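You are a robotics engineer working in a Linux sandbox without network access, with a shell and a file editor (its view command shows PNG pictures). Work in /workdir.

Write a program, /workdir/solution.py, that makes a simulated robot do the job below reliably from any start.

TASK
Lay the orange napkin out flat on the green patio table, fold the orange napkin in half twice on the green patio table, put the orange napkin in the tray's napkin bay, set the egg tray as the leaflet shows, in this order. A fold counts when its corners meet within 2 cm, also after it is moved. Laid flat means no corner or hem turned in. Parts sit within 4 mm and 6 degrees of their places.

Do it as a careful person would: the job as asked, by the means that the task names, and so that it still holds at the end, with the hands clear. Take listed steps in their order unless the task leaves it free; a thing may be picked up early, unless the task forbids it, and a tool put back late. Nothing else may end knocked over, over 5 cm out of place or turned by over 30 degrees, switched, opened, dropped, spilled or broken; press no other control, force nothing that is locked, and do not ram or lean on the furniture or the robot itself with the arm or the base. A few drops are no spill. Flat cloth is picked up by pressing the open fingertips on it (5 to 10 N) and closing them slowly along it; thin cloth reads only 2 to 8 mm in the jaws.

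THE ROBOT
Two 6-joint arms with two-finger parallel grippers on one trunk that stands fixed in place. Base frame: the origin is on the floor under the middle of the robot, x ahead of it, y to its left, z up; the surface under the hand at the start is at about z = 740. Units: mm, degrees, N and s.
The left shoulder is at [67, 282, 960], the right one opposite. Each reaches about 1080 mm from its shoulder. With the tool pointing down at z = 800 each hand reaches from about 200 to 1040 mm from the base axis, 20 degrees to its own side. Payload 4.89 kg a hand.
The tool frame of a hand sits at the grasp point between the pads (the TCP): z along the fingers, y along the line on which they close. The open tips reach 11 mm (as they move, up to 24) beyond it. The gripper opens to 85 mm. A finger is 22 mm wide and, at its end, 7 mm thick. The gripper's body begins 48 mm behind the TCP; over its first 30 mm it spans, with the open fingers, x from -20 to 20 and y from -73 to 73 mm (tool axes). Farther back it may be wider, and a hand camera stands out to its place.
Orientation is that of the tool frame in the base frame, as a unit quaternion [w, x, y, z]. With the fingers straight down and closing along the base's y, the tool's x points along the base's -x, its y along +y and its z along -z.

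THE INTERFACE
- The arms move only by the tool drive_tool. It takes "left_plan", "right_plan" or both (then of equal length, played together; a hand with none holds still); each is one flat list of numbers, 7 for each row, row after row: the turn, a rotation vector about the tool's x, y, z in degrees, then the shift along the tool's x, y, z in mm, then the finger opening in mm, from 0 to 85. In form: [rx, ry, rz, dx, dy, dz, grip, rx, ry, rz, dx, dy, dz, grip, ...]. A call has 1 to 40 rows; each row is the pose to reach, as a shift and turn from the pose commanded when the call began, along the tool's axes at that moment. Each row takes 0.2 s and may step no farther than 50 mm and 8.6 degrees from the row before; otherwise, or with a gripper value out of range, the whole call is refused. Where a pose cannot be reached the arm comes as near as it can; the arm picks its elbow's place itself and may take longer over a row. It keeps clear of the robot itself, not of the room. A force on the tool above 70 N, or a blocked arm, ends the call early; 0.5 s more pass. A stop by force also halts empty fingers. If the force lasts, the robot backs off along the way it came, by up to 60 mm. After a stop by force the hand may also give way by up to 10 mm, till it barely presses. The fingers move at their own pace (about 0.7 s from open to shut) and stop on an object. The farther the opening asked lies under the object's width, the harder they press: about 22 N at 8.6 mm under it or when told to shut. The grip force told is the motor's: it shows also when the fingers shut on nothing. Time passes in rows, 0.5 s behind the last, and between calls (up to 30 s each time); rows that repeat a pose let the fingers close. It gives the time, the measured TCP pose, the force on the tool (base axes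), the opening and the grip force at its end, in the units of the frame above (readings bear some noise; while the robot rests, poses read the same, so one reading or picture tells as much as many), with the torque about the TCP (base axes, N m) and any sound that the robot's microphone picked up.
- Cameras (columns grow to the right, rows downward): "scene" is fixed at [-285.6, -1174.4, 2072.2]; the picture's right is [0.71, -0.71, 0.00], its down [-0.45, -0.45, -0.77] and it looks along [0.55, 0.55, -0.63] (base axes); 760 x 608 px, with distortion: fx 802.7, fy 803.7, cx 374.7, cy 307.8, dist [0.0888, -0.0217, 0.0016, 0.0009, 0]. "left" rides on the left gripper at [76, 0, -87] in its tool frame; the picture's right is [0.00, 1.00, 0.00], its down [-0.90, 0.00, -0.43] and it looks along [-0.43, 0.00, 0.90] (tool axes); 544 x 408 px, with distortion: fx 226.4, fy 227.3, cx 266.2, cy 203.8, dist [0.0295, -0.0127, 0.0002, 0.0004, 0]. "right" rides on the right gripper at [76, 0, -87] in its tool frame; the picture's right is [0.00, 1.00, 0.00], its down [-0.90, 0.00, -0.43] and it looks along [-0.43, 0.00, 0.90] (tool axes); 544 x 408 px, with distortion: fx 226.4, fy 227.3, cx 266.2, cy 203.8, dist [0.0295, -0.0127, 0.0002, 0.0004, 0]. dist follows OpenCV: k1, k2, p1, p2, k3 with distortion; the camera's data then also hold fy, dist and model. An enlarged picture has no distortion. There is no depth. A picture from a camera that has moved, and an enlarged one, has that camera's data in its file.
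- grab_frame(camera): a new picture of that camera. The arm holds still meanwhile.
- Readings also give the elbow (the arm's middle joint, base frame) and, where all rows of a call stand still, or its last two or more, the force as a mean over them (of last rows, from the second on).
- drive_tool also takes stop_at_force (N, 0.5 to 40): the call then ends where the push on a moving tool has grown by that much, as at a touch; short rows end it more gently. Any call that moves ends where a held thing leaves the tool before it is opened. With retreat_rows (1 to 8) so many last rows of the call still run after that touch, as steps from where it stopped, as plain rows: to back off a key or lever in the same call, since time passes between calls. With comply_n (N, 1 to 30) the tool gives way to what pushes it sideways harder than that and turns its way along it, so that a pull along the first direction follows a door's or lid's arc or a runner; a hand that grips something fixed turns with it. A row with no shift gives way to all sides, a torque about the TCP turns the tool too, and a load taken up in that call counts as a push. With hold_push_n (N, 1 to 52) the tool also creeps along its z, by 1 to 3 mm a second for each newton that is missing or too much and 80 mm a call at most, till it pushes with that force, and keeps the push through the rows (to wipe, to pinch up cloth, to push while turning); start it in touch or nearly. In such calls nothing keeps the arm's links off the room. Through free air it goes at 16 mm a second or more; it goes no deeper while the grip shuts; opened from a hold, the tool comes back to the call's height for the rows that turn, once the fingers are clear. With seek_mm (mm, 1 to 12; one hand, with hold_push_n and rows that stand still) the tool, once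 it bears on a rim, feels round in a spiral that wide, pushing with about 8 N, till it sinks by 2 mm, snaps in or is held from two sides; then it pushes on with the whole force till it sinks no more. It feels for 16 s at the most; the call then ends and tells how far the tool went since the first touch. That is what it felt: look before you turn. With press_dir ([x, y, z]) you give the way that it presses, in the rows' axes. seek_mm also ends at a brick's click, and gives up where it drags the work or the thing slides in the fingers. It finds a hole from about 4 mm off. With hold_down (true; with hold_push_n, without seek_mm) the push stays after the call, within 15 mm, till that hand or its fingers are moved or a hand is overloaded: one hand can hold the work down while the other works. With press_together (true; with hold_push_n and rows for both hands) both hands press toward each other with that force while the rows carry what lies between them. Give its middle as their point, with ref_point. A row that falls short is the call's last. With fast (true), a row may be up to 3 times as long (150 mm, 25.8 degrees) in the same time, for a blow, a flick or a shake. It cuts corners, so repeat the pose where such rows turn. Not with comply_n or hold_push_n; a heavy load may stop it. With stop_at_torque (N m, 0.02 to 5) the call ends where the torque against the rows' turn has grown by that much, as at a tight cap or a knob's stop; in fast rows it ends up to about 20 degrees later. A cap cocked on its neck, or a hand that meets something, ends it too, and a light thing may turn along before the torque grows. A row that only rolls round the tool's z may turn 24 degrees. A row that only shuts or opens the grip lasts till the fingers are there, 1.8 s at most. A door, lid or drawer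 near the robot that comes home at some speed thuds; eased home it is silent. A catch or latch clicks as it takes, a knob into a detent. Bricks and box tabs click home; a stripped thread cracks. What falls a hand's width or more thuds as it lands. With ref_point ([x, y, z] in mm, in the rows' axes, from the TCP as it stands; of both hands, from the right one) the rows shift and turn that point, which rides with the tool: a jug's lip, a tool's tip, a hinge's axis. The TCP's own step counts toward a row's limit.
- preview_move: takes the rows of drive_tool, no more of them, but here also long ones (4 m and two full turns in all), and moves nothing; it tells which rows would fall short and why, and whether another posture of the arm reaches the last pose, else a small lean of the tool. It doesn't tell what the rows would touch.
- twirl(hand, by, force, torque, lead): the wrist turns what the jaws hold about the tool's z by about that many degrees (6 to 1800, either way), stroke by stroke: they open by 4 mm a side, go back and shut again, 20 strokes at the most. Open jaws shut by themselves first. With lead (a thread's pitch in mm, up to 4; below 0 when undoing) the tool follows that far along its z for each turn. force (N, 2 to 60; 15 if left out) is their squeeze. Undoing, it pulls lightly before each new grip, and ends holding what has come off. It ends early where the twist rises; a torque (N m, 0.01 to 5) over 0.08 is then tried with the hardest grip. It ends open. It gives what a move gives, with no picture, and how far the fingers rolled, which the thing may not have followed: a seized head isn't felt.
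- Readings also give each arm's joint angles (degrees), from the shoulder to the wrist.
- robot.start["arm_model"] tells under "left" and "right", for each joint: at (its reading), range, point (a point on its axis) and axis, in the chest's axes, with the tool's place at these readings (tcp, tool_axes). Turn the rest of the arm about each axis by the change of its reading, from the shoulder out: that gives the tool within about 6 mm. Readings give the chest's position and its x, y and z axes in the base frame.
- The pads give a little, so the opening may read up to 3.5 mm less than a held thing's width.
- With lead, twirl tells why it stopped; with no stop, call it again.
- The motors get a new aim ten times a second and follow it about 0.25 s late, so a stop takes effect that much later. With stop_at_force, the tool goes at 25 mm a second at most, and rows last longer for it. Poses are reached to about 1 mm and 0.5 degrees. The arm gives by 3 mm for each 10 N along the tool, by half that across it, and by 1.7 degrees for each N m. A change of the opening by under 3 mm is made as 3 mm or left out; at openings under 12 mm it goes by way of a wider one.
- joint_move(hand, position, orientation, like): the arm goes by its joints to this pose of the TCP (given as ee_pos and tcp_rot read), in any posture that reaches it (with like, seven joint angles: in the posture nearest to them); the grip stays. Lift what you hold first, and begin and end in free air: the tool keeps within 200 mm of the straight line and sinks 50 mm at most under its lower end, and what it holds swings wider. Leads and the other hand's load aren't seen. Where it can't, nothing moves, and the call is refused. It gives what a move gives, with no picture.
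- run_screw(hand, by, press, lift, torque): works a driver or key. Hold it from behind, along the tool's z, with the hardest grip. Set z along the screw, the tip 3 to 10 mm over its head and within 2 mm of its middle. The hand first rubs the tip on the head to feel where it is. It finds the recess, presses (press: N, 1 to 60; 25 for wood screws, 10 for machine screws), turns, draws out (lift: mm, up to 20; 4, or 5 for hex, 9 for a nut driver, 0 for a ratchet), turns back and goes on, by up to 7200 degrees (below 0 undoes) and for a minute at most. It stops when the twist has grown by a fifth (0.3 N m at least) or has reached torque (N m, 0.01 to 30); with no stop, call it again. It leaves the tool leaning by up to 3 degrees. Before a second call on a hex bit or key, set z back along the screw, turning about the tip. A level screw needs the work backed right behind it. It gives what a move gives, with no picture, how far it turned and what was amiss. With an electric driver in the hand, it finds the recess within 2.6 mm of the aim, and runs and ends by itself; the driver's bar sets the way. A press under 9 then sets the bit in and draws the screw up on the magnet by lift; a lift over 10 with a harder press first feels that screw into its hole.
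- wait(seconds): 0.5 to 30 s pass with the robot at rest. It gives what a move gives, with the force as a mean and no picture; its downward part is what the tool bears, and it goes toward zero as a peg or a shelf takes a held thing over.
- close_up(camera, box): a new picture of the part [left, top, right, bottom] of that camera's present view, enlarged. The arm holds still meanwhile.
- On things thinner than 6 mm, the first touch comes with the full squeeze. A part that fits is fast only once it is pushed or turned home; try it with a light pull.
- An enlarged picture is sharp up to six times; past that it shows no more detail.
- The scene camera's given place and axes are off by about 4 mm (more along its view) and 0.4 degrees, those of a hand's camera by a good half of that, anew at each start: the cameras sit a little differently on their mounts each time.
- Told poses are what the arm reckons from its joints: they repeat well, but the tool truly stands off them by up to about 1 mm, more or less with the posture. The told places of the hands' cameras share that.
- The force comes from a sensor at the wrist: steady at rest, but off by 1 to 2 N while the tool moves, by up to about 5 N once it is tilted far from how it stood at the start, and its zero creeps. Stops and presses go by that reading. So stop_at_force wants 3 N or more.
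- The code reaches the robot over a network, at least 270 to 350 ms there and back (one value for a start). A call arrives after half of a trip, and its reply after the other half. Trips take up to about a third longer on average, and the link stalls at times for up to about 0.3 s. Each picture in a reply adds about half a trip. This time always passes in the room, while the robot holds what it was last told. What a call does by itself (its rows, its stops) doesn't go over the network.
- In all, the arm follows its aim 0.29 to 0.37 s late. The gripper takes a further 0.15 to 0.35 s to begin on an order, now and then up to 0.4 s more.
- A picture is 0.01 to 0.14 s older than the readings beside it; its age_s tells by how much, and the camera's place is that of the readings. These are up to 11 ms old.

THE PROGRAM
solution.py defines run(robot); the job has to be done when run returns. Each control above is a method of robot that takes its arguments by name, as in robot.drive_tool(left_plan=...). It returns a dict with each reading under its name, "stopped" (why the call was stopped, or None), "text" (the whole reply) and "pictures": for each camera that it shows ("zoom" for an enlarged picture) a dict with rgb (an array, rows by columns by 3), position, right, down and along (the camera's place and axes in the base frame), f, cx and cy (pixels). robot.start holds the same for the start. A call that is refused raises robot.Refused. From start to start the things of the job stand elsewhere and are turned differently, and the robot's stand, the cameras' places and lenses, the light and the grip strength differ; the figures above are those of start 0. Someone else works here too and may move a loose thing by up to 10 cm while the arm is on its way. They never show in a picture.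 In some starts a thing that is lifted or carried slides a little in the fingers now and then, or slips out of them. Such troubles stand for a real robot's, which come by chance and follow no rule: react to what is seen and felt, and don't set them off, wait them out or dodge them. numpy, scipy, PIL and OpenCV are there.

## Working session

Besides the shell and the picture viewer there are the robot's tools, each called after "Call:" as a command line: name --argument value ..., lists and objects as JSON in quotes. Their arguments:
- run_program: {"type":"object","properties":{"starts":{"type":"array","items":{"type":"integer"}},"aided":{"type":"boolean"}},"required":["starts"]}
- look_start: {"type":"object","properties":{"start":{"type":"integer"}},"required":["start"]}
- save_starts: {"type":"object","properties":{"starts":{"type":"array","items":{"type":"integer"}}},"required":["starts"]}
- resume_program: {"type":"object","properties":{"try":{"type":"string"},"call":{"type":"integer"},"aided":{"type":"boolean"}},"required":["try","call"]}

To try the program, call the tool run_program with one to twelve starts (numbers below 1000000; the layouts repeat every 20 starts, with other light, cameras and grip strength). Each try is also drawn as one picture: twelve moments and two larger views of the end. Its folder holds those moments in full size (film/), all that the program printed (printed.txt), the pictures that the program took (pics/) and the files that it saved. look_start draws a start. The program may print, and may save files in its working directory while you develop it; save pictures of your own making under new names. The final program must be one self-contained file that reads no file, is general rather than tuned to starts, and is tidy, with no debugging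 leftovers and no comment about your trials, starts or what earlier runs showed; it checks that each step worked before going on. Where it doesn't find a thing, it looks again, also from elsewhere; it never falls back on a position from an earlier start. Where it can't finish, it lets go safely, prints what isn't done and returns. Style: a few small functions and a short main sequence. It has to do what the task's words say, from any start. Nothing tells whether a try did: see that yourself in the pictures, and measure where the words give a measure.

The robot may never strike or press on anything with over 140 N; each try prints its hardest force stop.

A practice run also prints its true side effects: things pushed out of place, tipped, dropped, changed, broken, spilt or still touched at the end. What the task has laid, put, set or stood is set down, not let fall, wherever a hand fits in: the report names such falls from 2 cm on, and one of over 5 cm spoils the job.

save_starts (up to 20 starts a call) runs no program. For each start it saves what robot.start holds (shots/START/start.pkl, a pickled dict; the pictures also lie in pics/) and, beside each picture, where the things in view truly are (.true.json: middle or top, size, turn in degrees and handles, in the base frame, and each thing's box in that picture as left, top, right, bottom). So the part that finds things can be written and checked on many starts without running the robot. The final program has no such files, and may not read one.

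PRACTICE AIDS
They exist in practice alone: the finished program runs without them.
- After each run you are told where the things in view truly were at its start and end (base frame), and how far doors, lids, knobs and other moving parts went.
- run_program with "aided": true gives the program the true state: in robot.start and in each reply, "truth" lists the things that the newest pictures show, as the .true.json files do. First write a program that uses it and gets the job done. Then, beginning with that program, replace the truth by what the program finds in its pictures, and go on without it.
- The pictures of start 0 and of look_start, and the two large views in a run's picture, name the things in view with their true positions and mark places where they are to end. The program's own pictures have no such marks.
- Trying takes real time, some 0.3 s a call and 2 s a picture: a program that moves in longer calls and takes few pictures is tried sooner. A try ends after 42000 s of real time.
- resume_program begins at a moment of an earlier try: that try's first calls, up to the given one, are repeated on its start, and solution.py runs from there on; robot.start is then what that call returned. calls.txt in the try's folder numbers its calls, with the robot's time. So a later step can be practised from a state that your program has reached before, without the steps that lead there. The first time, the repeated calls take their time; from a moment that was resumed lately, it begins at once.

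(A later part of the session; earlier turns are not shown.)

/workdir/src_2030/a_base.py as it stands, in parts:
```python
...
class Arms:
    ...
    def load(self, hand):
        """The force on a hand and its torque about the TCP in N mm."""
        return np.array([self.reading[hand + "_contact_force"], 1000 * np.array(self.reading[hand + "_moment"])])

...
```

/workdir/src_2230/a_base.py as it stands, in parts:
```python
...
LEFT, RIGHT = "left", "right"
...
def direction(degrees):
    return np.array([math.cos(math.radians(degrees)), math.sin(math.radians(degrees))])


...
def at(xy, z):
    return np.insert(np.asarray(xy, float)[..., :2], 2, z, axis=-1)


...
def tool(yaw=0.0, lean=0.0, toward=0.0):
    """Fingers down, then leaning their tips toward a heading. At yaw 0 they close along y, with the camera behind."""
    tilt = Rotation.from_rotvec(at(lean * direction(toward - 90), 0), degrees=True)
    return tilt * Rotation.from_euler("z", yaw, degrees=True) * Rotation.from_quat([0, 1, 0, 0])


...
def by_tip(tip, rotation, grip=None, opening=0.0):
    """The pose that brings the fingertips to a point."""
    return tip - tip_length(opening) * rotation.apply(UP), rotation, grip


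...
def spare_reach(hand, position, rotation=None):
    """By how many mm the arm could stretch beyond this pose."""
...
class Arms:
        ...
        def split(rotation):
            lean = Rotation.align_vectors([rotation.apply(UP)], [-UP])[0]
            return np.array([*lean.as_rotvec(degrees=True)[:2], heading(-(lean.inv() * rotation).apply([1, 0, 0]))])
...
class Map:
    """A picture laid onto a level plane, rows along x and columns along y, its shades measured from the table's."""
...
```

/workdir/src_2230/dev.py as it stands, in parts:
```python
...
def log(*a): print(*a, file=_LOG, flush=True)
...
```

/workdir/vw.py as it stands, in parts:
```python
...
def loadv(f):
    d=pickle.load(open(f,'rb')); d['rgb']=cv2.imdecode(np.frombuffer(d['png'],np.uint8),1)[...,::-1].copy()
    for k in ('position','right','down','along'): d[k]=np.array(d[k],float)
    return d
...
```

View /workdir/v/a.png

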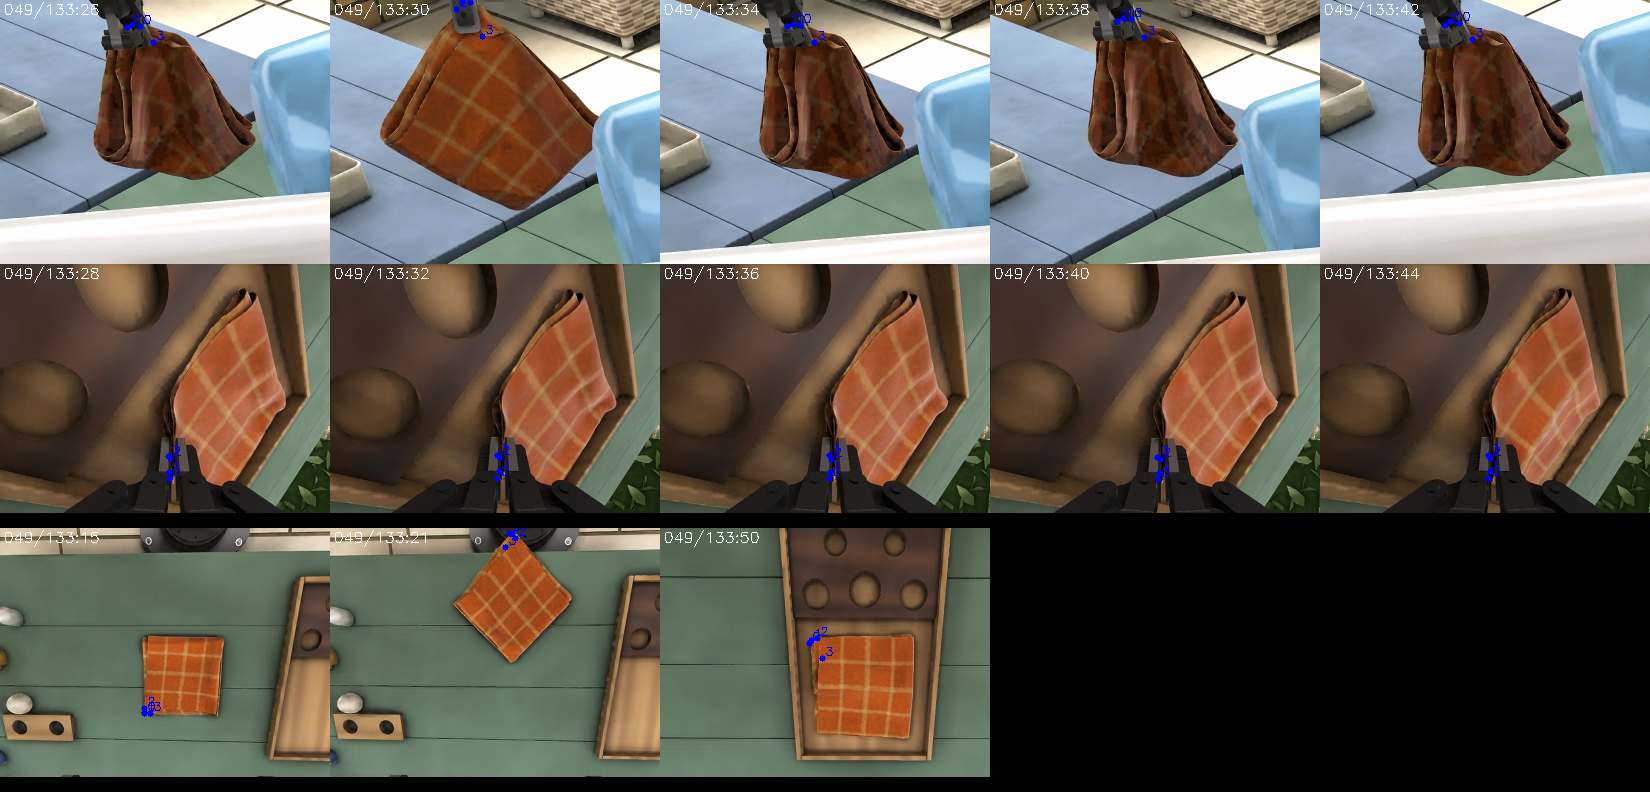

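```bash
cd /workdir && cat > w11.py <<'E'
import sys,re,glob,ast,numpy as np
for d in sorted(sum((glob.glob(f'runs/{r}_*') for r in sys.argv[1:]),[])):
    L=open(d+'/log.txt').read().split('\n'); front=None
    def cs(l):
        m=re.search(r'\[\[.*?\]\]',l); return np.array(ast.literal_eval(m.group(0)),float) if m else None
    def sp(c): return round(np.linalg.norm(c[:,None]-c[None],axis=2).max())
    for i,l in enumerate(L):
        if l.startswith('   front'): front=float(l.split()[-1])
        if ' carry_to_bay t=' in l and 'take_overhang' in L[i-1]:
            j=i-1
            while 'take_overhang' in L[j]: j-=1
            k=j
            while 'see_' not in L[k]: k-=1
            before=cs(L[k]); g=cs(L[i-1]); w=re.search(r' w([\d.]+)',L[i-1]).group(1)
            tcp=np.array(ast.literal_eval(re.search(r'L(\[.*?\])',L[i-1]).group(1)))
            m=i
            while m<len(L) and 'see_bay' not in L[m]: m+=1
            e=cs(L[m]) if m<len(L) else None
            q=k
            while 'neat 2' not in L[q]: q-=1
            while 'see_' not in L[q]: q-=1
            f=front or 370.2
            o=np.argsort(cs(L[q])[:,2])
            print(d[5:],'w',w,'n',i-1-j,'sp',sp(cs(L[q])),sp(before),sp(g),e is not None and sp(e),'before',str((before-[f,tcp[1],740])[o].round().astype(int).tolist()).replace(' ',''),'grip',str((g-[f,tcp[1],740])[o].round().astype(int).tolist()).replace(' ',''))
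E
python w11.py 039 043 049
```

```text
039_start80 w 4.4 n 3 sp 16 18 18 15 before [[-12,3,-7],[-26,5,-3],[-29,3,-1],[-16,-3,4]] grip [[-10,4,12],[-18,7,22],[-20,4,27],[-13,-3,18]]
039_start85 w 4.7 n 3 sp 23 24 32 29 before [[-22,-19,-6],[-29,4,-6],[-13,-2,2],[-29,-8,-2]] grip [[-15,-23,22],[-26,5,32],[-9,-1,13],[-19,-8,24]]
039_start86 w 3.2 n 3 sp 18 30 23 17 before [[-29,5,-10],[-18,11,-20],[-32,-3,-3],[-28,-3,5]] grip [[-21,5,28],[-12,13,17],[-22,-3,31],[-20,-2,30]]
039_start87 w 4.9 n 3 sp 15 20 14 17 before [[-25,4,-16],[-29,-3,2],[-22,11,2],[-27,-2,3]] grip [[-21,7,24],[-19,-3,27],[-20,11,25],[-18,-1,26]]
039_start92 w 3.9 n 3 sp 30 30 31 32 before [[-13,-16,-5],[-32,5,0],[-24,11,2],[-25,10,1]] grip [[-11,-18,13],[-24,4,30],[-16,9,21],[-16,8,20]]
039_start92 w 3.6 n 3 sp 28 30 31 32 before [[-17,-14,-2],[-25,-2,-3],[-25,-4,1],[-20,11,14]] grip [[-12,-14,17],[-16,-1,20],[-18,-3,27],[-16,16,25]]
039_start95 w 3.1 n 3 sp 16 19 14 21 before [[-37,-1,-10],[-23,1,2],[-23,-2,2],[-33,-9,-6]] grip [[-23,1,30],[-17,3,26],[-15,-2,23],[-21,-10,30]]
039_start95 w 3.1 n 3 sp 18 37 23 21 before [[-17,7,-28],[-29,-8,-4],[-31,-2,-9],[-32,0,5]] grip [[-11,7,16],[-20,-10,29],[-20,-4,28],[-22,0,32]]
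039_start95 w 3.1 n 3 sp 33 34 31 32 before [[-23,3,-25],[-28,-6,-16],[-8,-14,1],[-26,10,2]] grip [[-12,3,16],[-20,-6,30],[-5,-15,11],[-18,8,27]]
039_start96 w 7.5 n 3 sp 28 29 25 29 before [[-31,3,-8],[-25,5,6],[-17,14,12],[-15,5,16]] grip [[-22,4,25],[-19,4,26],[-16,17,27],[-16,-8,28]]
043_start101 w 3.2 n 3 sp 10 20 25 18 before [[-24,-4,-6],[-18,0,-14],[-26,-1,0],[-26,2,4]] grip [[-14,-1,24],[-2,0,8],[-14,0,28],[-16,3,29]]
043_start105 w 3.1 n 3 sp 13 15 19 16 before [[-19,2,-5],[-19,2,4],[-30,0,3],[-19,-4,9]] grip [[-10,0,22],[-5,1,17],[-17,1,32],[-12,-3,28]]
043_start105 w 3.8 n 3 sp 14 21 21 15 before [[-27,6,-9],[-25,4,3],[-25,-2,-2],[-24,8,12]] grip [[-11,5,19],[-10,4,20],[-12,-4,22],[-20,9,36]]
043_start106 w 3.2 n 3 sp 13 13 16 11 before [[-20,7,-3],[-27,5,-4],[-30,-2,-2],[-24,-4,0]] grip [[-10,8,20],[-13,5,25],[-16,-2,29],[-14,-4,29]]
043_start107 w 3.2 n 3 sp 13 14 14 20 before [[-26,12,4],[-22,6,6],[-24,0,6],[-23,0,7]] grip [[-13,14,24],[-14,6,28],[-14,0,26],[-13,0,26]]
043_start107 w 3.2 n 3 sp 25 25 28 27 before [[-5,-11,5],[-27,1,2],[-24,1,7],[-20,9,8]] grip [[-2,-12,13],[-12,0,25],[-14,2,28],[-14,8,29]]
043_start110 w 2.8 n 3 sp 13 12 11 10 before [[-25,2,0],[-24,-8,1],[-23,-4,-1],[-28,4,-1]] grip [[-15,2,31],[-14,-8,27],[-12,-4,24],[-12,2,23]]
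043_start111 w 3.2 n 3 sp 11 14 16 10 before [[-17,2,-5],[-25,2,-7],[-17,0,2],[-26,1,6]] grip [[-7,4,17],[-11,3,23],[-10,0,24],[-15,0,30]]
043_start111 w 3.2 n 3 sp 13 17 10 12 before [[-28,4,-7],[-24,-5,2],[-26,0,2],[-20,5,8]] grip [[-13,4,24],[-14,-6,27],[-14,-1,27],[-14,4,28]]
043_start112 w 4.8 n 3 sp 11 10 12 8 before [[-26,-5,-3],[-26,-1,-3],[-25,-4,1],[-26,5,-1]] grip [[-15,-5,28],[-14,0,24],[-14,-2,29],[-15,7,25]]
043_start113 w 3.9 n 3 sp 10 20 25 18 before [[-28,0,-6],[-14,-2,-13],[-26,0,2],[-22,2,5]] grip [[-14,2,24],[-1,-2,6],[-14,2,27],[-13,2,27]]
043_start116 w 3.6 n 3 sp 11 12 11 14 before [[-23,10,-2],[-23,2,2],[-23,0,3],[-21,0,4]] grip [[-12,8,21],[-12,0,22],[-13,-2,25],[-13,0,26]]
043_start116 w 3.2 n 3 sp 11 22 21 14 before [[-21,6,-15],[-24,1,-1],[-21,0,0],[-21,-2,5]] grip [[-4,6,11],[-13,1,24],[-14,-2,25],[-13,-4,27]]
043_start118 w 3.2 n 3 sp 16 15 15 15 before [[-21,12,0],[-28,6,1],[-23,8,0],[-28,-1,4]] grip [[-11,11,21],[-16,7,31],[-11,9,22],[-16,-1,28]]
049_start133 w 2.7 n 3 sp 21 27 33 31 before [[-14,-14,-12],[-30,-7,-1],[-20,4,7],[-27,-3,6]] grip [[1,-11,4],[-15,-6,28],[-13,5,26],[-16,-1,30]]
```

```bash
cd /workdir && cat > k9.py <<'E'
import glob,json,pickle
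exec(open('src/a_base.py').read())
Ts=set()
for s in range(20):
    for f in glob.glob(f'shots/{s}/pics/*scene*.true.json'):
        j=json.load(open(f)); j=j if isinstance(j,list) else j.get('things',j)
        for t in j:
            if t['name']=="tray's napkin bay": Ts.add((s,*np.round(t['top'][:2])))
for s,*bay in sorted(Ts,key=lambda t:t[1:]):
    end=np.array(bay)-86*direction(45)
    def sr(a,h,l): p,r,_=by_tip(at(end+a*direction(45),746+h),tool(-45,l,45)); return round(spare_reach(LEFT,p,r))
    print(s,bay,[sr(230,245,l) for l in (-20,0,15,35,50)],[sr(260,245,l) for l in (-20,0,15,35,50)])
E
python k9.py
```

```text
11 [np.float64(599.0), np.float64(408.0)] [122, 201, 262, 338, 381] [98, 179, 241, 318, 361]
18 [np.float64(599.0), np.float64(408.0)] [122, 201, 262, 338, 381] [98, 179, 241, 318, 361]
2 [np.float64(599.0), np.float64(458.0)] [110, 193, 257, 337, 382] [86, 170, 235, 315, 361]
1 [np.float64(649.0), np.float64(258.0)] [94, 159, 209, 269, 303] [73, 141, 192, 255, 290]
13 [np.float64(649.0), np.float64(258.0)] [94, 159, 209, 269, 303] [73, 141, 192, 255, 290]
19 [np.float64(649.0), np.float64(308.0)] [91, 161, 215, 280, 317] [70, 142, 197, 264, 301]
16 [np.float64(649.0), np.float64(408.0)] [77, 156, 217, 291, 332] [54, 134, 196, 271, 312]
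15 [np.float64(699.0), np.float64(308.0)] [45, 116, 169, 234, 269] [24, 96, 151, 217, 253]
3 [np.float64(699.0), np.float64(358.0)] [40, 115, 172, 240, 278] [18, 94, 152, 222, 260]
5 [np.float64(699.0), np.float64(358.0)] [40, 115, 172, 240, 278] [18, 94, 152, 222, 260]
8 [np.float64(699.0), np.float64(458.0)] [21, 104, 167, 242, 284] [-3, 81, 144, 220, 262]
17 [np.float64(699.0), np.float64(458.0)] [21, 104, 167, 242, 284] [-3, 81, 144, 220, 262]
7 [np.float64(699.0), np.float64(458.0)] [21, 104, 167, 242, 284] [-3, 81, 144, 220, 262]
14 [np.float64(749.0), np.float64(358.0)] [-6, 69, 125, 193, 229] [-29, 48, 105, 174, 211]
0 [np.float64(749.0), np.float64(358.0)] [-6, 69, 125, 193, 229] [-29, 48, 105, 174, 211]
4 [np.float64(749.0), np.float64(408.0)] [-14, 65, 124, 195, 234] [-37, 43, 103, 175, 213]
12 [np.float64(749.0), np.float64(408.0)] [-14, 65, 124, 195, 234] [-37, 43, 103, 175, 213]
9 [np.float64(749.0), np.float64(408.0)] [-14, 65, 124, 195, 234] [-37, 43, 103, 175, 213]
10 [np.float64(749.0), np.float64(458.0)] [-24, 58, 120, 194, 234] [-48, 35, 98, 172, 213]
6 [np.float64(799.0), np.float64(258.0)] [-46, 21, 71, 130, 162] [-66, 2, 53, 114, 147]
```

```bash
cd /workdir && cat src/e_parts.py
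```

```text
# ---------------------------------------------------------------- the parts

class Kind:
    """A round part: its profile, where it is gripped, how far the tips go past that, its width there, its tilts at rest."""

    def __init__(self, colour, profile, grip, past, width, tilts):
        self.colour, self.grip, self.past, self.width, self.tilts = colour, grip, past, width, tilts
        self.height = profile[-1][0]
        self.points = np.array([at(radius * direction(turn), z - grip) for z, radius in profile for turn in range(0, 360, 9)])

    def tilted(self, lean):
        """Its surface points, from the gripping point, when its top leans by a level vector in degrees."""
        return Rotation.from_rotvec(at(across(lean), 0), degrees=True).apply(self.points)

    def rise(self, tilt):
        """How high its gripping point is when it rests so tilted."""
        return -self.tilted((tilt, 0))[:, 2].min()

    def body(self, xy, floor, tilt=0.0, toward=0.0):
        return self.tilted(tilt * direction(toward)) + at(xy, floor + self.rise(tilt))


EGG = [(28 * (1 - c), 21.2 * s * (1 + 0.15 * c) * (1 + 0.065 * c * c)) for c, s in map(direction, range(0, 181, 10))]
POT = [(0, 15), (35, 15), (46, 12), (52, 7), (54, 2)]
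LID = [(0, 16.5), (7, 23), (11, 23), (30, 8), (32, 5)]
KINDS = {
    "cup": Kind("blue", [(0, 19), (37, 23), (44, 23)], 39, 10, 46, (0, 84)),
    "egg": Kind("pale", EGG, 24, 6, 43, (0, 103)),
    "honey": Kind("ochre", [(0, 22), (44, 22)], 32, 12, 44, (0, 90)),
    "lid": Kind("ochre", LID, 26, 7, 15, (0,)),
    "salt": Kind("pale", POT, 32, 12, 30, (0, 90)),
    "pepper": Kind("dark", [(z, 0.9 * radius) for z, radius in POT], 32, 12, 30, (0, 90)),
}
UPSET = {  # the same parts after a fall: cup and pot on their mouths, the lid on its rim and knob
    "cup": Kind("blue", [(0, 23), (7, 23), (44, 19)], 36, 10, 38, (0,)),
    "honey": Kind("ochre", [(0, 22), (44, 22)], 32, 12, 44, (0,)),
    "lid": Kind("ochre", LID, 9, 7, 46, (128,)),
}
YAWS = range(-90, 91, 15)
HOLES = {"left": (-72, 69, 20), "right": (-72, -69, 20), "middle": (-78, 0, 23), "front left": (-134, 40, 16), "front right": (-134, -40, 16)}
LEAFLET = [  # part, hole, height of its foot over the tray's floor, yaw of the hand
    ("cup", "left", 0, 0), ("cup", "right", 0, 0), ("egg", "left", 34, 0), ("egg", "right", 34, 0),
    ("honey", "middle", 0, 90), ("lid", "middle", 37, 90), ("salt", "front left", 0, 0), ("pepper", "front right", 0, 0),
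]


def rests(colour, turn, hollow):
    """How a part of this colour may rest along an outline. A lying honey pot's ends look alike: the left one counts as its top."""
    for name, kind in (*KINDS.items(), *UPSET.items()):
        for tilt in kind.tilts if kind.colour == colour else ():
            if tilt:
                for step in {"honey": (0, 90), "lid": range(0, 360, 18)}.get(name, (0, 90, 180, 270)):
                    yield name, kind, tilt, turn % 90 + step
            elif colour != "ochre" or hollow == (kind is KINDS["honey"]):
                yield name, kind, 0, 0


def identify(view, thing):
    """Find a thing again in a close view and tell its kind and pose. Gives whether it showed well and in the middle."""
    (z, least, test), floor = COLOURS[thing.colour], thing.floor
    plan = Map(view, thing.xy - 70, thing.xy + 70, z, 0.7)
    outlines = [o for o in plan.pieces(morph(morph(test(plan), cv2.MORPH_OPEN, 7), cv2.MORPH_CLOSE, 7), least) if box_of(o)[2] < 85]
    thing.name = None
    if not outlines:
        return False
    outline = min(outlines, key=lambda o: dist(o.mean(0), thing.xy) - area(o) ** 0.5 / 2)
    blob, (middle, _, _, turn) = plan.filled(outline), box_of(outline)
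    thing.xy, off = middle, dist(middle, thing.xy)
    if off > 16:
        return False

    def shadow(points):
        return cv2.convexHull(onto(view, points, z).astype(np.float32))[:, 0].astype(float)
    guesses, hollow = [], np.percentile(plan.light[np.linalg.norm(plan.xy - middle, axis=2) < 14], 30) < -0.4
    for name, kind, tilt, toward in rests(thing.colour, turn, hollow):
        xy = 2 * middle - box_of(shadow(kind.body(middle, floor, tilt, toward)))[0]
        mask = plan.filled(shadow(kind.body(xy, floor, tilt, toward)))
        guesses.append(((mask & blob).sum() / (mask | blob).sum() + 0.05 * (tilt == 0), name, kind, tilt, (*xy, floor, toward)))
    best = 0.75
    for overlap, name, kind, tilt, start in sorted(guesses, key=lambda guess: -guess[0])[:4]:
        values, share = fit(view, lambda v: kind.body(v[:2], v[2], tilt, v[3]), start, (4, 2, 1.2))
        score = overlap + share - abs(values[2] - floor) / 100
        log('   guess', name + '^' * (kind is not KINDS[name]), tilt, rnd(values, 1), round(overlap, 2), round(share, 2), round(score, 2))
        if score > best:
            best, thing.name, thing.kind, thing.tilt, thing.xy, thing.toward = score, name, kind, tilt, values[:2], values[3]
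    return thing.name is not None


def best_grasp(site, hand, thing, xy, yaws=YAWS):
    """The yaw and forward lean of the hand that reach a point and leave the fingers most room."""
    def merit(grasp):
        yaw, lean = grasp
        room = min(site.room(xy + out * direction(yaw + 90), thing) for out in (-48, -34, 34, 48))
        return min(room, 30) - abs(yaw) / 30 - lean / 2 + 5 * min(0, spare_reach(hand, at(xy, 830), tool(yaw, lean, yaw)) - 15)
    return max(itertools.product(yaws, (0, 14, 26)), key=merit)


def look_yaw(site, hand, xy, wanted):
    """A yaw near the wanted one at which a hand that looks down at a point is in reach and short of the leaflet."""
    def cost(yaw):
        tcp = at(xy + 76 * direction(yaw), LOOK_Z)
        return abs(yaw - wanted) / 15 + max(0, tcp[0] - site.front - 435) + max(0, 15 - spare_reach(hand, tcp))
    return min(range(-135, 136, 15), key=cost)


def examine(arms, site, hand, thing, yaw=None):
    """Look at a thing from above, following it if it isn't quite there. Gives its place if it is a part."""
    for _ in range(3):
        before, thing.floor = thing.xy, INSERT_Z - 6 if site.tray.covers(thing.xy) else TABLE_Z
        view = look_down(arms, hand, before, look_yaw(site, hand, before, best_grasp(site, hand, thing, before)[0]) if yaw is None else yaw)
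        if identify(view, thing):
            return thing.xy
        if dist(before, thing.xy) < 8:
            break
    return None


def hand_for(xy):
    return LEFT if xy[1] > -200 and spare_reach(LEFT, at(xy, 830)) > 80 else RIGHT


def find_part(arms, site, name):
    """A loose part of this kind, just measured by the hand that is to take it."""
    for looker, shift in ((None, None), (RIGHT, (0, 0)), (LEFT, (0, 0)), (RIGHT, (70, -150)), (LEFT, (70, 150)), (RIGHT, (-60, 130))):
        if looker:
            site.survey(arms, looker, shift)
        loose = [t for t in site.things if t.colour == KINDS[name].colour and not t.placed and t.name in (name, None)]
        for thing in sorted(loose, key=lambda t: (t.name is None, t.likeness.get(name, 0) < 0, -t.xy[1])):
            hand = hand_for(thing.xy)
            if examine(arms, site, hand, thing) is None:
                site.things.remove(thing)
                break
            if thing.name == name:
                return hand, thing
    raise Unfinished(f"the {name} is not to be seen")


def hold_pose(kind, point, yaw, lean=0.0, back=0.0, grip=None):
    rotation = tool(yaw, lean, yaw)
    return by_tip(point + (kind.past - back) * rotation.apply(UP), rotation, grip, kind.width)


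def withdraw(arms, hand, opening):
    """Open the fingers, draw them back along their length and rise."""
    arms.go(hand, grip=opening)
    clear = arms.position(hand) - 45 * arms.rotation(hand).apply(UP)
    arms.move({hand: (clear, None, None)}, {hand: (at(clear, LOOK_Z), None, None)}, step=30)


def gripped(arms, hand, kind):
    return abs(arms.width(hand) - kind.width + 1.5) < 4.5


def pick(arms, hand, thing, yaw, lean=0.0):
    kind = thing.kind
    point, opening = at(thing.xy, thing.floor + kind.rise(thing.tilt)), kind.width + 18
    above = hold_pose(kind, point, yaw, lean, 45, opening)
    arms.move({hand: (at(above[0], max(above[0][2], LOOK_Z - 15)), above[1], opening)}, {hand: above}, step=30)
    arms.move(*({hand: hold_pose(kind, point, yaw, lean, back)} for back in (40, 0)), step=5, stop_at_force=5)
    blocked = arms.position(hand)[2] > hold_pose(kind, point, yaw, lean)[0][2] + 8
    if not blocked:
        arms.go(hand, grip=max(kind.width - 10, 0))
    if blocked or not gripped(arms, hand, kind):
        withdraw(arms, hand, opening)
        return False
    return True


def carry(arms, site, hand, thing, point, yaw, lean=0.0):
    """Take the held part over whatever is in the way to just above a point. Gives whether it is still held."""
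    kind, start = thing.kind, arms.position(hand)
    end, rotation, _ = hold_pose(kind, point + 18 * UP, yaw, lean)
    way, blend = np.linspace(start, end, int(dist(start, end) / 27) + 2), Arms.blend(arms.rotation(hand), rotation)[0]
    heights = maximum_filter1d([site.highest(xy, thing) + kind.grip + 30 for xy in way], 3, mode="nearest")
    heights[-2:] = np.maximum(heights[-2:], end[2])
    stops = [(at(xy, z), blend(share), None) for xy, z, share in zip(way, heights, np.linspace(0, 1, len(way)))]
    arms.move(*({hand: stop} for stop in stops + [(end, None, None)]), step=28)
    return gripped(arms, hand, kind)


def lower(arms, hand, kind, point, yaw, lean=0.0, beyond=1.0):
    """Lower the held part till it touches or is there. Gives how far above the point it stopped."""
    end, rotation, _ = hold_pose(kind, point, yaw, lean)
    arms.move(*({hand: (at(end, z), rotation, None)} for z in (arms.position(hand)[2] - 1, end[2] - beyond)), step=1.7, stop_at_force=3)
    return arms.position(hand)[2] - end[2]


def put_down(arms, site, hand, thing, spot, tilt, yaw, lean):
    """Set the held part on a spot of the table."""
    kind = thing.kind
    point = at(spot, TABLE_Z + kind.rise(tilt))
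    if carry(arms, site, hand, thing, point, yaw, lean):
        lower(arms, hand, kind, point, yaw, lean, 1 if thing.floor == TABLE_Z else 8)
        thing.xy = spot
    withdraw(arms, hand, kind.width + 16)


def shift_part(arms, site, hand, thing, spot):
    """Move a part to a spot of the table. One that lies is laid with its top to the left."""
    yaw, lean = best_grasp(site, hand, thing, thing.xy, [(thing.toward + 90) % 180 - 90] if thing.tilt else YAWS)
    if thing.tilt:
        end_yaw = wrapped(90 + yaw - thing.toward)
    else:
        end_yaw = yaw if lean else best_grasp(site, hand, thing, spot)[0]
    if pick(arms, hand, thing, yaw, lean):
        put_down(arms, site, hand, thing, spot, thing.tilt, end_yaw, lean)


def stand_up(arms, site, thing):
    """Stand up a part that lies with its top to the left. What a quarter turn leaves leaning tips onto its foot by itself."""
    turn = min(thing.tilt, 90)
    if pick(arms, LEFT, thing, wrapped(thing.toward + 180), 31):
        put_down(arms, site, LEFT, thing, thing.xy, thing.tilt - turn, 90, 31 - turn)


def lay_down(arms, site, thing):
    """Lay a part that stands on its mouth down, with its top to the left."""
    if pick(arms, LEFT, thing, 90, -59):
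        put_down(arms, site, LEFT, thing, thing.xy + [-15, 25], 90, 90, 31)


def clear_lane(arms, site):
    """Move the parts that stand in the napkin's way to the right end of the table."""
    def aside(xy):
        return site.lane - 570 < xy[1] < site.lane - 315 and spare_reach(RIGHT, at(xy, 830)) > 30
    strangers, calibrated = [], False
    for _ in range(14):
        site.survey(arms, RIGHT)
        close = [t for t in site.things if -290 < t.xy[1] - site.lane < 200 and all(dist(t.xy, xy) > 25 for xy in strangers)]
        if not calibrated and site.things:
            mark = min(site.things, key=lambda t: dist(t.xy, arm_base(RIGHT)) + 500 * (t.colour != "blue"))
            calibrated = calibrate(arms, RIGHT, lambda yaw: examine(arms, site, RIGHT, mark, yaw))
        if not close:
            return
        for thing in sorted(close, key=lambda t: t.xy[1]):
            noted = thing.xy
            if examine(arms, site, RIGHT, thing) is None:
                strangers.append(noted)
                break
            shift_part(arms, site, RIGHT, thing, site.free_spot(thing, thing.xy, 62, aside))
    raise Unfinished("there is no room for the napkin")


def upright(thing):
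    return thing.kind is KINDS[thing.name] and not thing.tilt


def handy_spot(site, thing):
    """A roomy spot in the middle of the table, which both hands reach."""
    def between(xy):
        return hand_for(xy) == LEFT and spare_reach(RIGHT, at(xy, 830)) > 30
    return site.free_spot(thing, np.array([site.front + 130, site.lane - 50]), 80 if upright(thing) else 110, between)


def fetch(arms, site, name):
    """Find a part and make it ready for the left hand: in its reach and, unless it is an egg, upright."""
    for _ in range(10):
        hand, thing = find_part(arms, site, name)
        askew = thing.tilt and abs(wrapped(thing.toward - 90)) > 30
        hemmed_in = not upright(thing) and site.room(thing.xy, thing) < 90
        if hand == RIGHT or askew or hemmed_in or site.tray.covers(thing.xy):
            shift_part(arms, site, hand, thing, handy_spot(site, thing))
        elif upright(thing) or name == "egg":
            return thing
        else:
            (stand_up if thing.tilt else lay_down)(arms, site, thing)
    raise Unfinished(f"the {name} could not be picked up")


def see_hole(arms, site, hole, yaw):
    """The exact place of an empty hole, by the edges of its mouth and of its floor, or None."""
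    *offset, radius = HOLES[hole]
    xy, score = site.tray.spot(offset), 0
    view = look_down(arms, LEFT, xy, yaw)
    for z in (INSERT_Z, TRAY_FLOOR_Z):
        plan = Map(view, xy - 40, xy + 40, z, 0.2)
        image = np.dstack([plan.red, plan.blue, 0.4 * plan.light])
        for turn in range(0, 360, 5):
            inner, outer = (np.round(140 + r * direction(turn) / 0.2).astype(int) for r in (radius - 0.5, radius + 0.5))
            step = image[inner[0]:, inner[1]:][:121, :121] - image[outer[0]:, outer[1]:][:121, :121]
            score = score + np.minimum(np.linalg.norm(step, axis=2), 0.15)
    found = plan.xy[140:261, 140:261].reshape(-1, 2)[cv2.GaussianBlur(score, (0, 0), 1).argmax()]
    log('   hole', hole, rnd(found, 1), rnd(found - site.tray.middle, 1), round(score.max() / np.median(score), 1))
    if score.max() < 2.6 * np.median(score):
        return None
    site.tray = Tray(found, heading(site.tray.axes[0]), offset)
    return found


def calibrate_left(arms, site):
    for _ in range(3):
        if calibrate(arms, LEFT, lambda yaw: see_hole(arms, site, "middle", yaw)):
            return
        site.tray = find_tray(arms)[0]
    raise Unfinished("the tray's holes are not to be seen")


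def see_placed(arms, name, xy, foot, yaw):
    """The exact place of a part that should stand upright at this place and height, or None."""
    view = look_down(arms, LEFT, xy, yaw)
    values, share = fit(view, lambda v: KINDS[name].body(v[:2], v[2]), (*xy, foot), (4, 2, 1.2))
    log('   placed', name, rnd(values, 1), rnd(values - [*xy, foot], 1), share)
    coloured = COLOURS[KINDS[name].colour][2](Map(view, xy - 8, xy + 8, foot + 35)).mean() > 0.3
    return values[:2] if coloured and share > 0.35 and dist(values, xy) < 4 and abs(values[2] - foot) < 21 else None


def see_lean(arms, egg):
    """Measure from two sides how an egg leans in its cup. Gives whether it is there."""
    kind, mount = KINDS["egg"], arms.mount[LEFT]
    point, lean = at(egg.xy, egg.floor + kind.grip), egg.tilt * direction(egg.toward)
    for yaw in (90, 0):
        rotation, side = tool(yaw, 20, yaw), direction(yaw + 90)
        arms.go(LEFT, point - rotation.apply(mount["position"] + 210 * mount["along"]), rotation, OPEN)
        view = arms.picture(LEFT, box_points(egg.xy - 55, egg.xy + 55, point[2]))
        values, share = fit(view, lambda v: kind.tilted(lean + v[3] * side) + v[:3], (*point, 0), (5, 3, 1.5, 1.2))
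        log('   lean', yaw, rnd(values - [*point, 0], 1), share)
        if share < 0.45 or dist(values, point) > 12:
            return False
        lean = lean + values[3] * side
    egg.tilt, egg.toward = np.linalg.norm(lean), heading(lean)
    return True


def straighten(arms, egg):
    """Turn an egg in its cup, grip by grip, till it stands straight. Gives whether it does."""
    kind = KINDS["egg"]
    for _ in range(6):
        if not see_lean(arms, egg):
            return False
        if egg.tilt < 3.5:
            return True
        yaw = (egg.toward + 90) % 180 - 90
        half = min(egg.tilt / 2, 26) * round(direction(yaw) @ direction(egg.toward))
        if pick(arms, LEFT, egg, yaw, -half):
            point = at(egg.xy, egg.floor + kind.grip)
            arms.move(*({LEFT: hold_pose(kind, point + 10 * UP, yaw, lean)} for lean in (-half, half)), step=10)
            lower(arms, LEFT, kind, point, yaw, half, 2)
            withdraw(arms, LEFT, kind.width + 12)
            egg.tilt -= 2 * abs(half)
    return False


def seat(arms, kind, point, yaw, lean):
    """Lower the held part home; where it meets a rim, lift it and try a little aside. Gives whether it went in."""
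    for shift in [(0, 0)] + [1.3 * direction(turn) for turn in (0, 180, 120, 300, 240, 60)]:
        arms.go(LEFT, *hold_pose(kind, point + at(shift, 16), yaw, lean))
        short = lower(arms, LEFT, kind, point + at(shift, 0), yaw, lean)
        log('   lower', round(short, 1), rnd(arms.position(LEFT)[:2] - point[:2], 1))
        if short < 5:
            return True
    return False


def set_part(arms, site, name, hole, rise, yaw, under):
    """Set one part into its hole, or onto the part that is in that hole. Gives the part."""
    kind, foot = KINDS[name], TRAY_FLOOR_Z + rise
    for _ in range(6):
        thing = fetch(arms, site, name)
        xy = see_placed(arms, under.name, site.tray.spot(HOLES[hole][:2]), TRAY_FLOOR_Z, yaw) if under else see_hole(arms, site, hole, yaw)
        if xy is None:
            site.tray = find_tray(arms)[0]
            continue
        grasp, lean = ((thing.toward, -38), 26) if thing.tilt else (best_grasp(site, LEFT, thing, thing.xy)[:1], 0)
        point = at(xy, foot + kind.grip)
        if not pick(arms, LEFT, thing, *grasp):
            continue
        if not (carry(arms, site, LEFT, thing, point, yaw, lean) and seat(arms, kind, point, yaw, lean)):
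            put_down(arms, site, LEFT, thing, handy_spot(site, thing), thing.tilt, grasp[0], -38 if thing.tilt else 0)
            continue
        withdraw(arms, LEFT, kind.width + 12)
        thing.xy, thing.floor, thing.tilt, thing.toward = xy, foot, max(thing.tilt - 64, 0), yaw
        if straighten(arms, thing) if name == "egg" else see_placed(arms, name, xy, foot, yaw) is not None:
            thing.placed, thing.top = True, foot + kind.height
            return thing
    raise Unfinished(f"the {name} is not in its place")


def set_tray(arms, site):
    site.survey(arms, RIGHT)
    holes = {}
    for name, hole, rise, yaw in LEAFLET:
        holes[hole] = set_part(arms, site, name, hole, rise, yaw, holes.get(hole))
```

```bash
cd /workdir && cat t25.py vw.py; cat > t27.py <<'E'
exec(open('/workdir/vw.py').read())
import glob,re
for d in sorted(sum((glob.glob(f'runs/{r}_*') for r in sys.argv[1:]),[])):
    L=open(d+'/log.txt').read().split('\n'); out=[]
    for i,l in enumerate(L):
        m=re.match(r'   placed (\w+) (\[.*?\]) (\[.*?\]) ([\d.]+)',l)
        if m and m[1] in('honey','lid','pepper'):
            j=i
            while not L[j].startswith('#'): j-=1
            v=loadv(d+'/v%03d.pkl'%int(L[j].split()[0][1:])); val=np.array(eval(m[2])); err=np.array(eval(m[3])); xy=(val-err)[:2]; foot=(val-err)[2]
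            p=Map(v,xy-10,xy+10,foot+35)
            out.append(f"{m[1][0]} {np.percentile(p.light,30):.2f} z{err[2]:.0f} d{np.hypot(*err[:2]):.1f} s{float(m[4]):.2f}")
    print(d[5:],' | '.join(out))
E
python t27.py 030 034 046
```

```text
"""replay the check of the placed pepper on clean runs"""
exec(open('/workdir/vw.py').read()); src('b_site','c_cloth','d_fold','e_parts')
import os
def lv(f,g):
    v=json.load(open(f))
    for k in ('position','right','down','along'): v[k]=np.array(v[k],float)
    v['rgb']=cv2.imread(f[:-4]+'png')[...,::-1].copy(); v['green']=g; return v
for d in sys.argv[1:]:
    st=int(d.split('start')[1]); T=trueT(st); xy=T[:2]+np.array([-142-134,338-40]); g=table_colour(cv2.imread(f'{d}/pics/000_left.png')[...,::-1])
    fs=[f for f in sorted(glob.glob(d+'/pics/*zoom.json'),key=lambda f:int(os.path.basename(f).split('_')[0])) if dist(json.load(open(f))['position'],xy)<9 and json.load(open(f))['position'][2]<1000]
    o=[]
    for f in fs[:3]:
        v=lv(f,g); c=v['position'][:2]
        if f==fs[0]:
            class A: pass
            a=A(); s=A(); s.tray=Tray(xy,0,(-134,-40)); globals()['look_down']=lambda *a:v; hole=see_hole(a,s,'front right',0)
        values,share=fit(v,lambda w:KINDS['pepper'].body(w[:2],w[2]),(*hole,746),(4,2,1.2))
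        m=Map(v,hole-8,hole+8,781); o.append(f"{np.round(values-[*hole,746],1)} sh{share:.2f} col{COLOURS['dark'][2](m).mean():.2f} r{m.red.mean():.2f} b{m.blue.mean():.2f} l{m.light.mean():.2f}")
    print(st,*o[1:],sep=' | ')
import pickle,glob,sys
exec(open('/workdir/src/a_base.py').read())
def loadv(f):
    d=pickle.load(open(f,'rb')); d['rgb']=cv2.imdecode(np.frombuffer(d['png'],np.uint8),1)[...,::-1].copy()
    for k in ('position','right','down','along'): d[k]=np.array(d[k],float)
    return d
import json
def trueT(start):
    return np.array([x for x in json.load(open(f'/workdir/shots/{start%20}/pics/000_scene.true.json'))['things'] if 'table' in x['name']][0]['top'])
def save(name,tiles,cols):
    h=max(t.shape[0] for t in tiles); w=max(t.shape[1] for t in tiles); W=np.zeros((h*((len(tiles)+cols-1)//cols),w*cols,3),np.uint8)
    for i,t in enumerate(tiles):
        t=np.clip(t,0,255).astype(np.uint8); t=t if t.ndim==3 else np.dstack([t]*3); W[i//cols*h:i//cols*h+t.shape[0],i%cols*w:i%cols*w+t.shape[1]]=t
    cv2.imwrite(name,W[...,::-1])
def green_of(start,hand):
    return table_colour(cv2.imread(f'/workdir/shots/{start%20}/pics/000_{hand}.png')[...,::-1])
def src(*names):
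    for n in names: exec(open(f'/workdir/src/{n}.py').read(),globals())
def log(*a): pass
def rnd(v,n=0): return np.round(np.array(v,float),n).tolist()
030_start0 h -1.82 z2 d1.4 s1.00 | h -1.70 z2 d1.5 s1.00 | l -0.15 z0 d0.3 s1.00 | p -0.77 z-18 d2.1 s0.54
030_start10 h -1.72 z4 d0.7 s1.00 | h -1.84 z4 d0.5 s1.00 | l -0.18 z3 d0.7 s1.00 | p -0.87 z19 d0.4 s0.87
030_start12 h -1.71 z1 d0.2 s1.00 | h -1.79 z1 d0.1 s1.00 | l -0.16 z-1 d0.1 s1.00 | p -0.70 z-20 d2.7 s0.62
030_start13 h -1.79 z2 d1.3 s1.00 | h -1.82 z2 d1.5 s1.00 | l -0.24 z1 d1.2 s1.00 | p -0.98 z15 d1.4 s0.53
030_start16 h -1.62 z-1 d0.3 s1.00 | h -1.61 z-1 d0.2 s1.00 | l -0.13 z-2 d0.6 s1.00 | p -0.68 z13 d0.8 s0.51
030_start18 h -1.77 z1 d0.9 s1.00 | h -1.69 z1 d0.8 s1.00 | l -0.21 z-0 d0.9 s1.00 | p -0.80 z22 d1.1 s0.80 | p -0.70 z18 d1.1 s0.69
030_start19 h -1.66 z2 d0.9 s1.00 | h -1.76 z2 d0.9 s1.00 | l -0.15 z1 d0.2 s1.00 | p -0.94 z-5 d2.6 s0.54
030_start2 h -1.67 z4 d0.2 s1.00 | h -1.78 z4 d0.4 s1.00 | l -0.13 z2 d0.9 s1.00 | p -0.87 z20 d1.2 s0.73
030_start3 h -1.64 z3 d0.9 s1.00 | h -1.58 z3 d0.9 s1.00 | l -0.12 z2 d0.7 s1.00 | p -0.78 z6 d1.7 s0.58
030_start5 h -1.72 z5 d0.2 s1.00 | h -1.71 z5 d0.5 s1.00 | l -0.24 z4 d1.6 s1.00 | p -0.85 z-10 d2.6 s0.44
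030_start6 h -1.52 z6 d0.9 s1.00 | h -1.44 z6 d0.7 s1.00 | l 0.04 z5 d0.1 s1.00 | p -0.68 z-3 d3.3 s0.51
030_start9 h -1.69 z7 d1.4 s1.00 | h -1.82 z6 d1.4 s1.00 | l -0.01 z5 d1.0 s1.00 | p -0.66 z-8 d2.6 s0.56
034_start40 
034_start42 h -1.80 z0 d1.0 s1.00 | h -1.58 z-0 d0.9 s1.00 | l -0.18 z-1 d0.9 s1.00 | p -1.03 z-6 d2.1 s0.54
034_start43 
034_start44 h -1.68 z-0 d0.5 s1.00 | h -1.75 z-0 d0.5 s1.00 | l -0.11 z-2 d0.8 s1.00 | p -0.76 z17 d1.9 s0.69
034_start46 h -1.65 z2 d1.4 s1.00 | h -1.53 z2 d1.3 s1.00 | l -0.02 z1 d0.8 s1.00 | p -0.73 z-1 d1.6 s0.56
034_start47 h -1.66 z-2 d0.9 s1.00 | h -1.68 z-2 d0.9 s1.00 | l -0.17 z-3 d0.9 s1.00 | p -0.89 z15 d0.8 s0.74
034_start50 
034_start51 h -1.75 z2 d0.5 s1.00 | h -1.69 z2 d0.4 s1.00 | l -0.13 z0 d0.6 s1.00 | p -0.73 z-7 d2.7 s0.56
034_start52 h -1.89 z-0 d0.9 s1.00 | h -1.76 z-0 d1.1 s1.00 | l -0.26 z-2 d0.3 s1.00 | p -0.95 z16 d0.6 s0.87
034_start54 
034_start55 h -1.90 z3 d0.9 s1.00 | h -1.85 z3 d1.3 s1.00 | l -0.19 z2 d0.8 s1.00 | p -0.85 z-8 d2.3 s0.58
034_start59 h -1.66 z-3 d0.7 s1.00 | h -1.73 z-3 d0.6 s1.00 | l -0.25 z-4 d0.8 s1.00 | p -0.80 z13 d1.1 s0.66
046_start12 h -1.84 z1 d0.9 s1.00 | h -1.81 z0 d0.9 s1.00 | h -1.83 z1 d0.9 s1.00 | l -0.26 z-1 d1.3 s1.00 | p -0.83 z-12 d1.9 s0.42
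046_start16 h -1.58 z-1 d0.9 s1.00 | h -1.60 z-1 d1.1 s1.00 | l -0.13 z-2 d0.2 s1.00 | p -0.76 z14 d1.1 s0.73
046_start19 h -1.66 z2 d1.3 s1.00 | h -1.73 z2 d1.1 s1.00 | l -0.05 z1 d0.1 s1.00 | p -0.76 z-4 d2.1 s0.53
046_start23 h -1.67 z2 d1.0 s1.00 | h -1.74 z2 d1.1 s1.00 | l -0.16 z0 d0.6 s1.00 | p -1.03 z22 d0.7 s0.72 | p -0.82 z17 d0.9 s0.76
046_start25 h -1.81 z1 d0.6 s1.00 | h -1.74 z1 d0.7 s1.00 | l -0.08 z0 d0.8 s1.00 | p -0.84 z-1 d1.2 s0.47
046_start30 h -1.89 z3 d0.7 s1.00 | h -1.74 z4 d0.8 s1.00 | l -0.24 z2 d0.7 s1.00 | p -0.81 z17 d0.3 s0.60
046_start34 h -1.84 z-1 d0.8 s1.00 | h -1.87 z-1 d0.2 s1.00 | l -0.14 z-3 d0.2 s1.00 | p -0.83 z-8 d2.2 s0.52
046_start8 h -1.65 z-1 d0.4 s1.00 | h -1.65 z-1 d0.4 s1.00 | l -0.06 z-2 d0.9 s1.00 | p -0.82 z13 d0.7 s0.77
```

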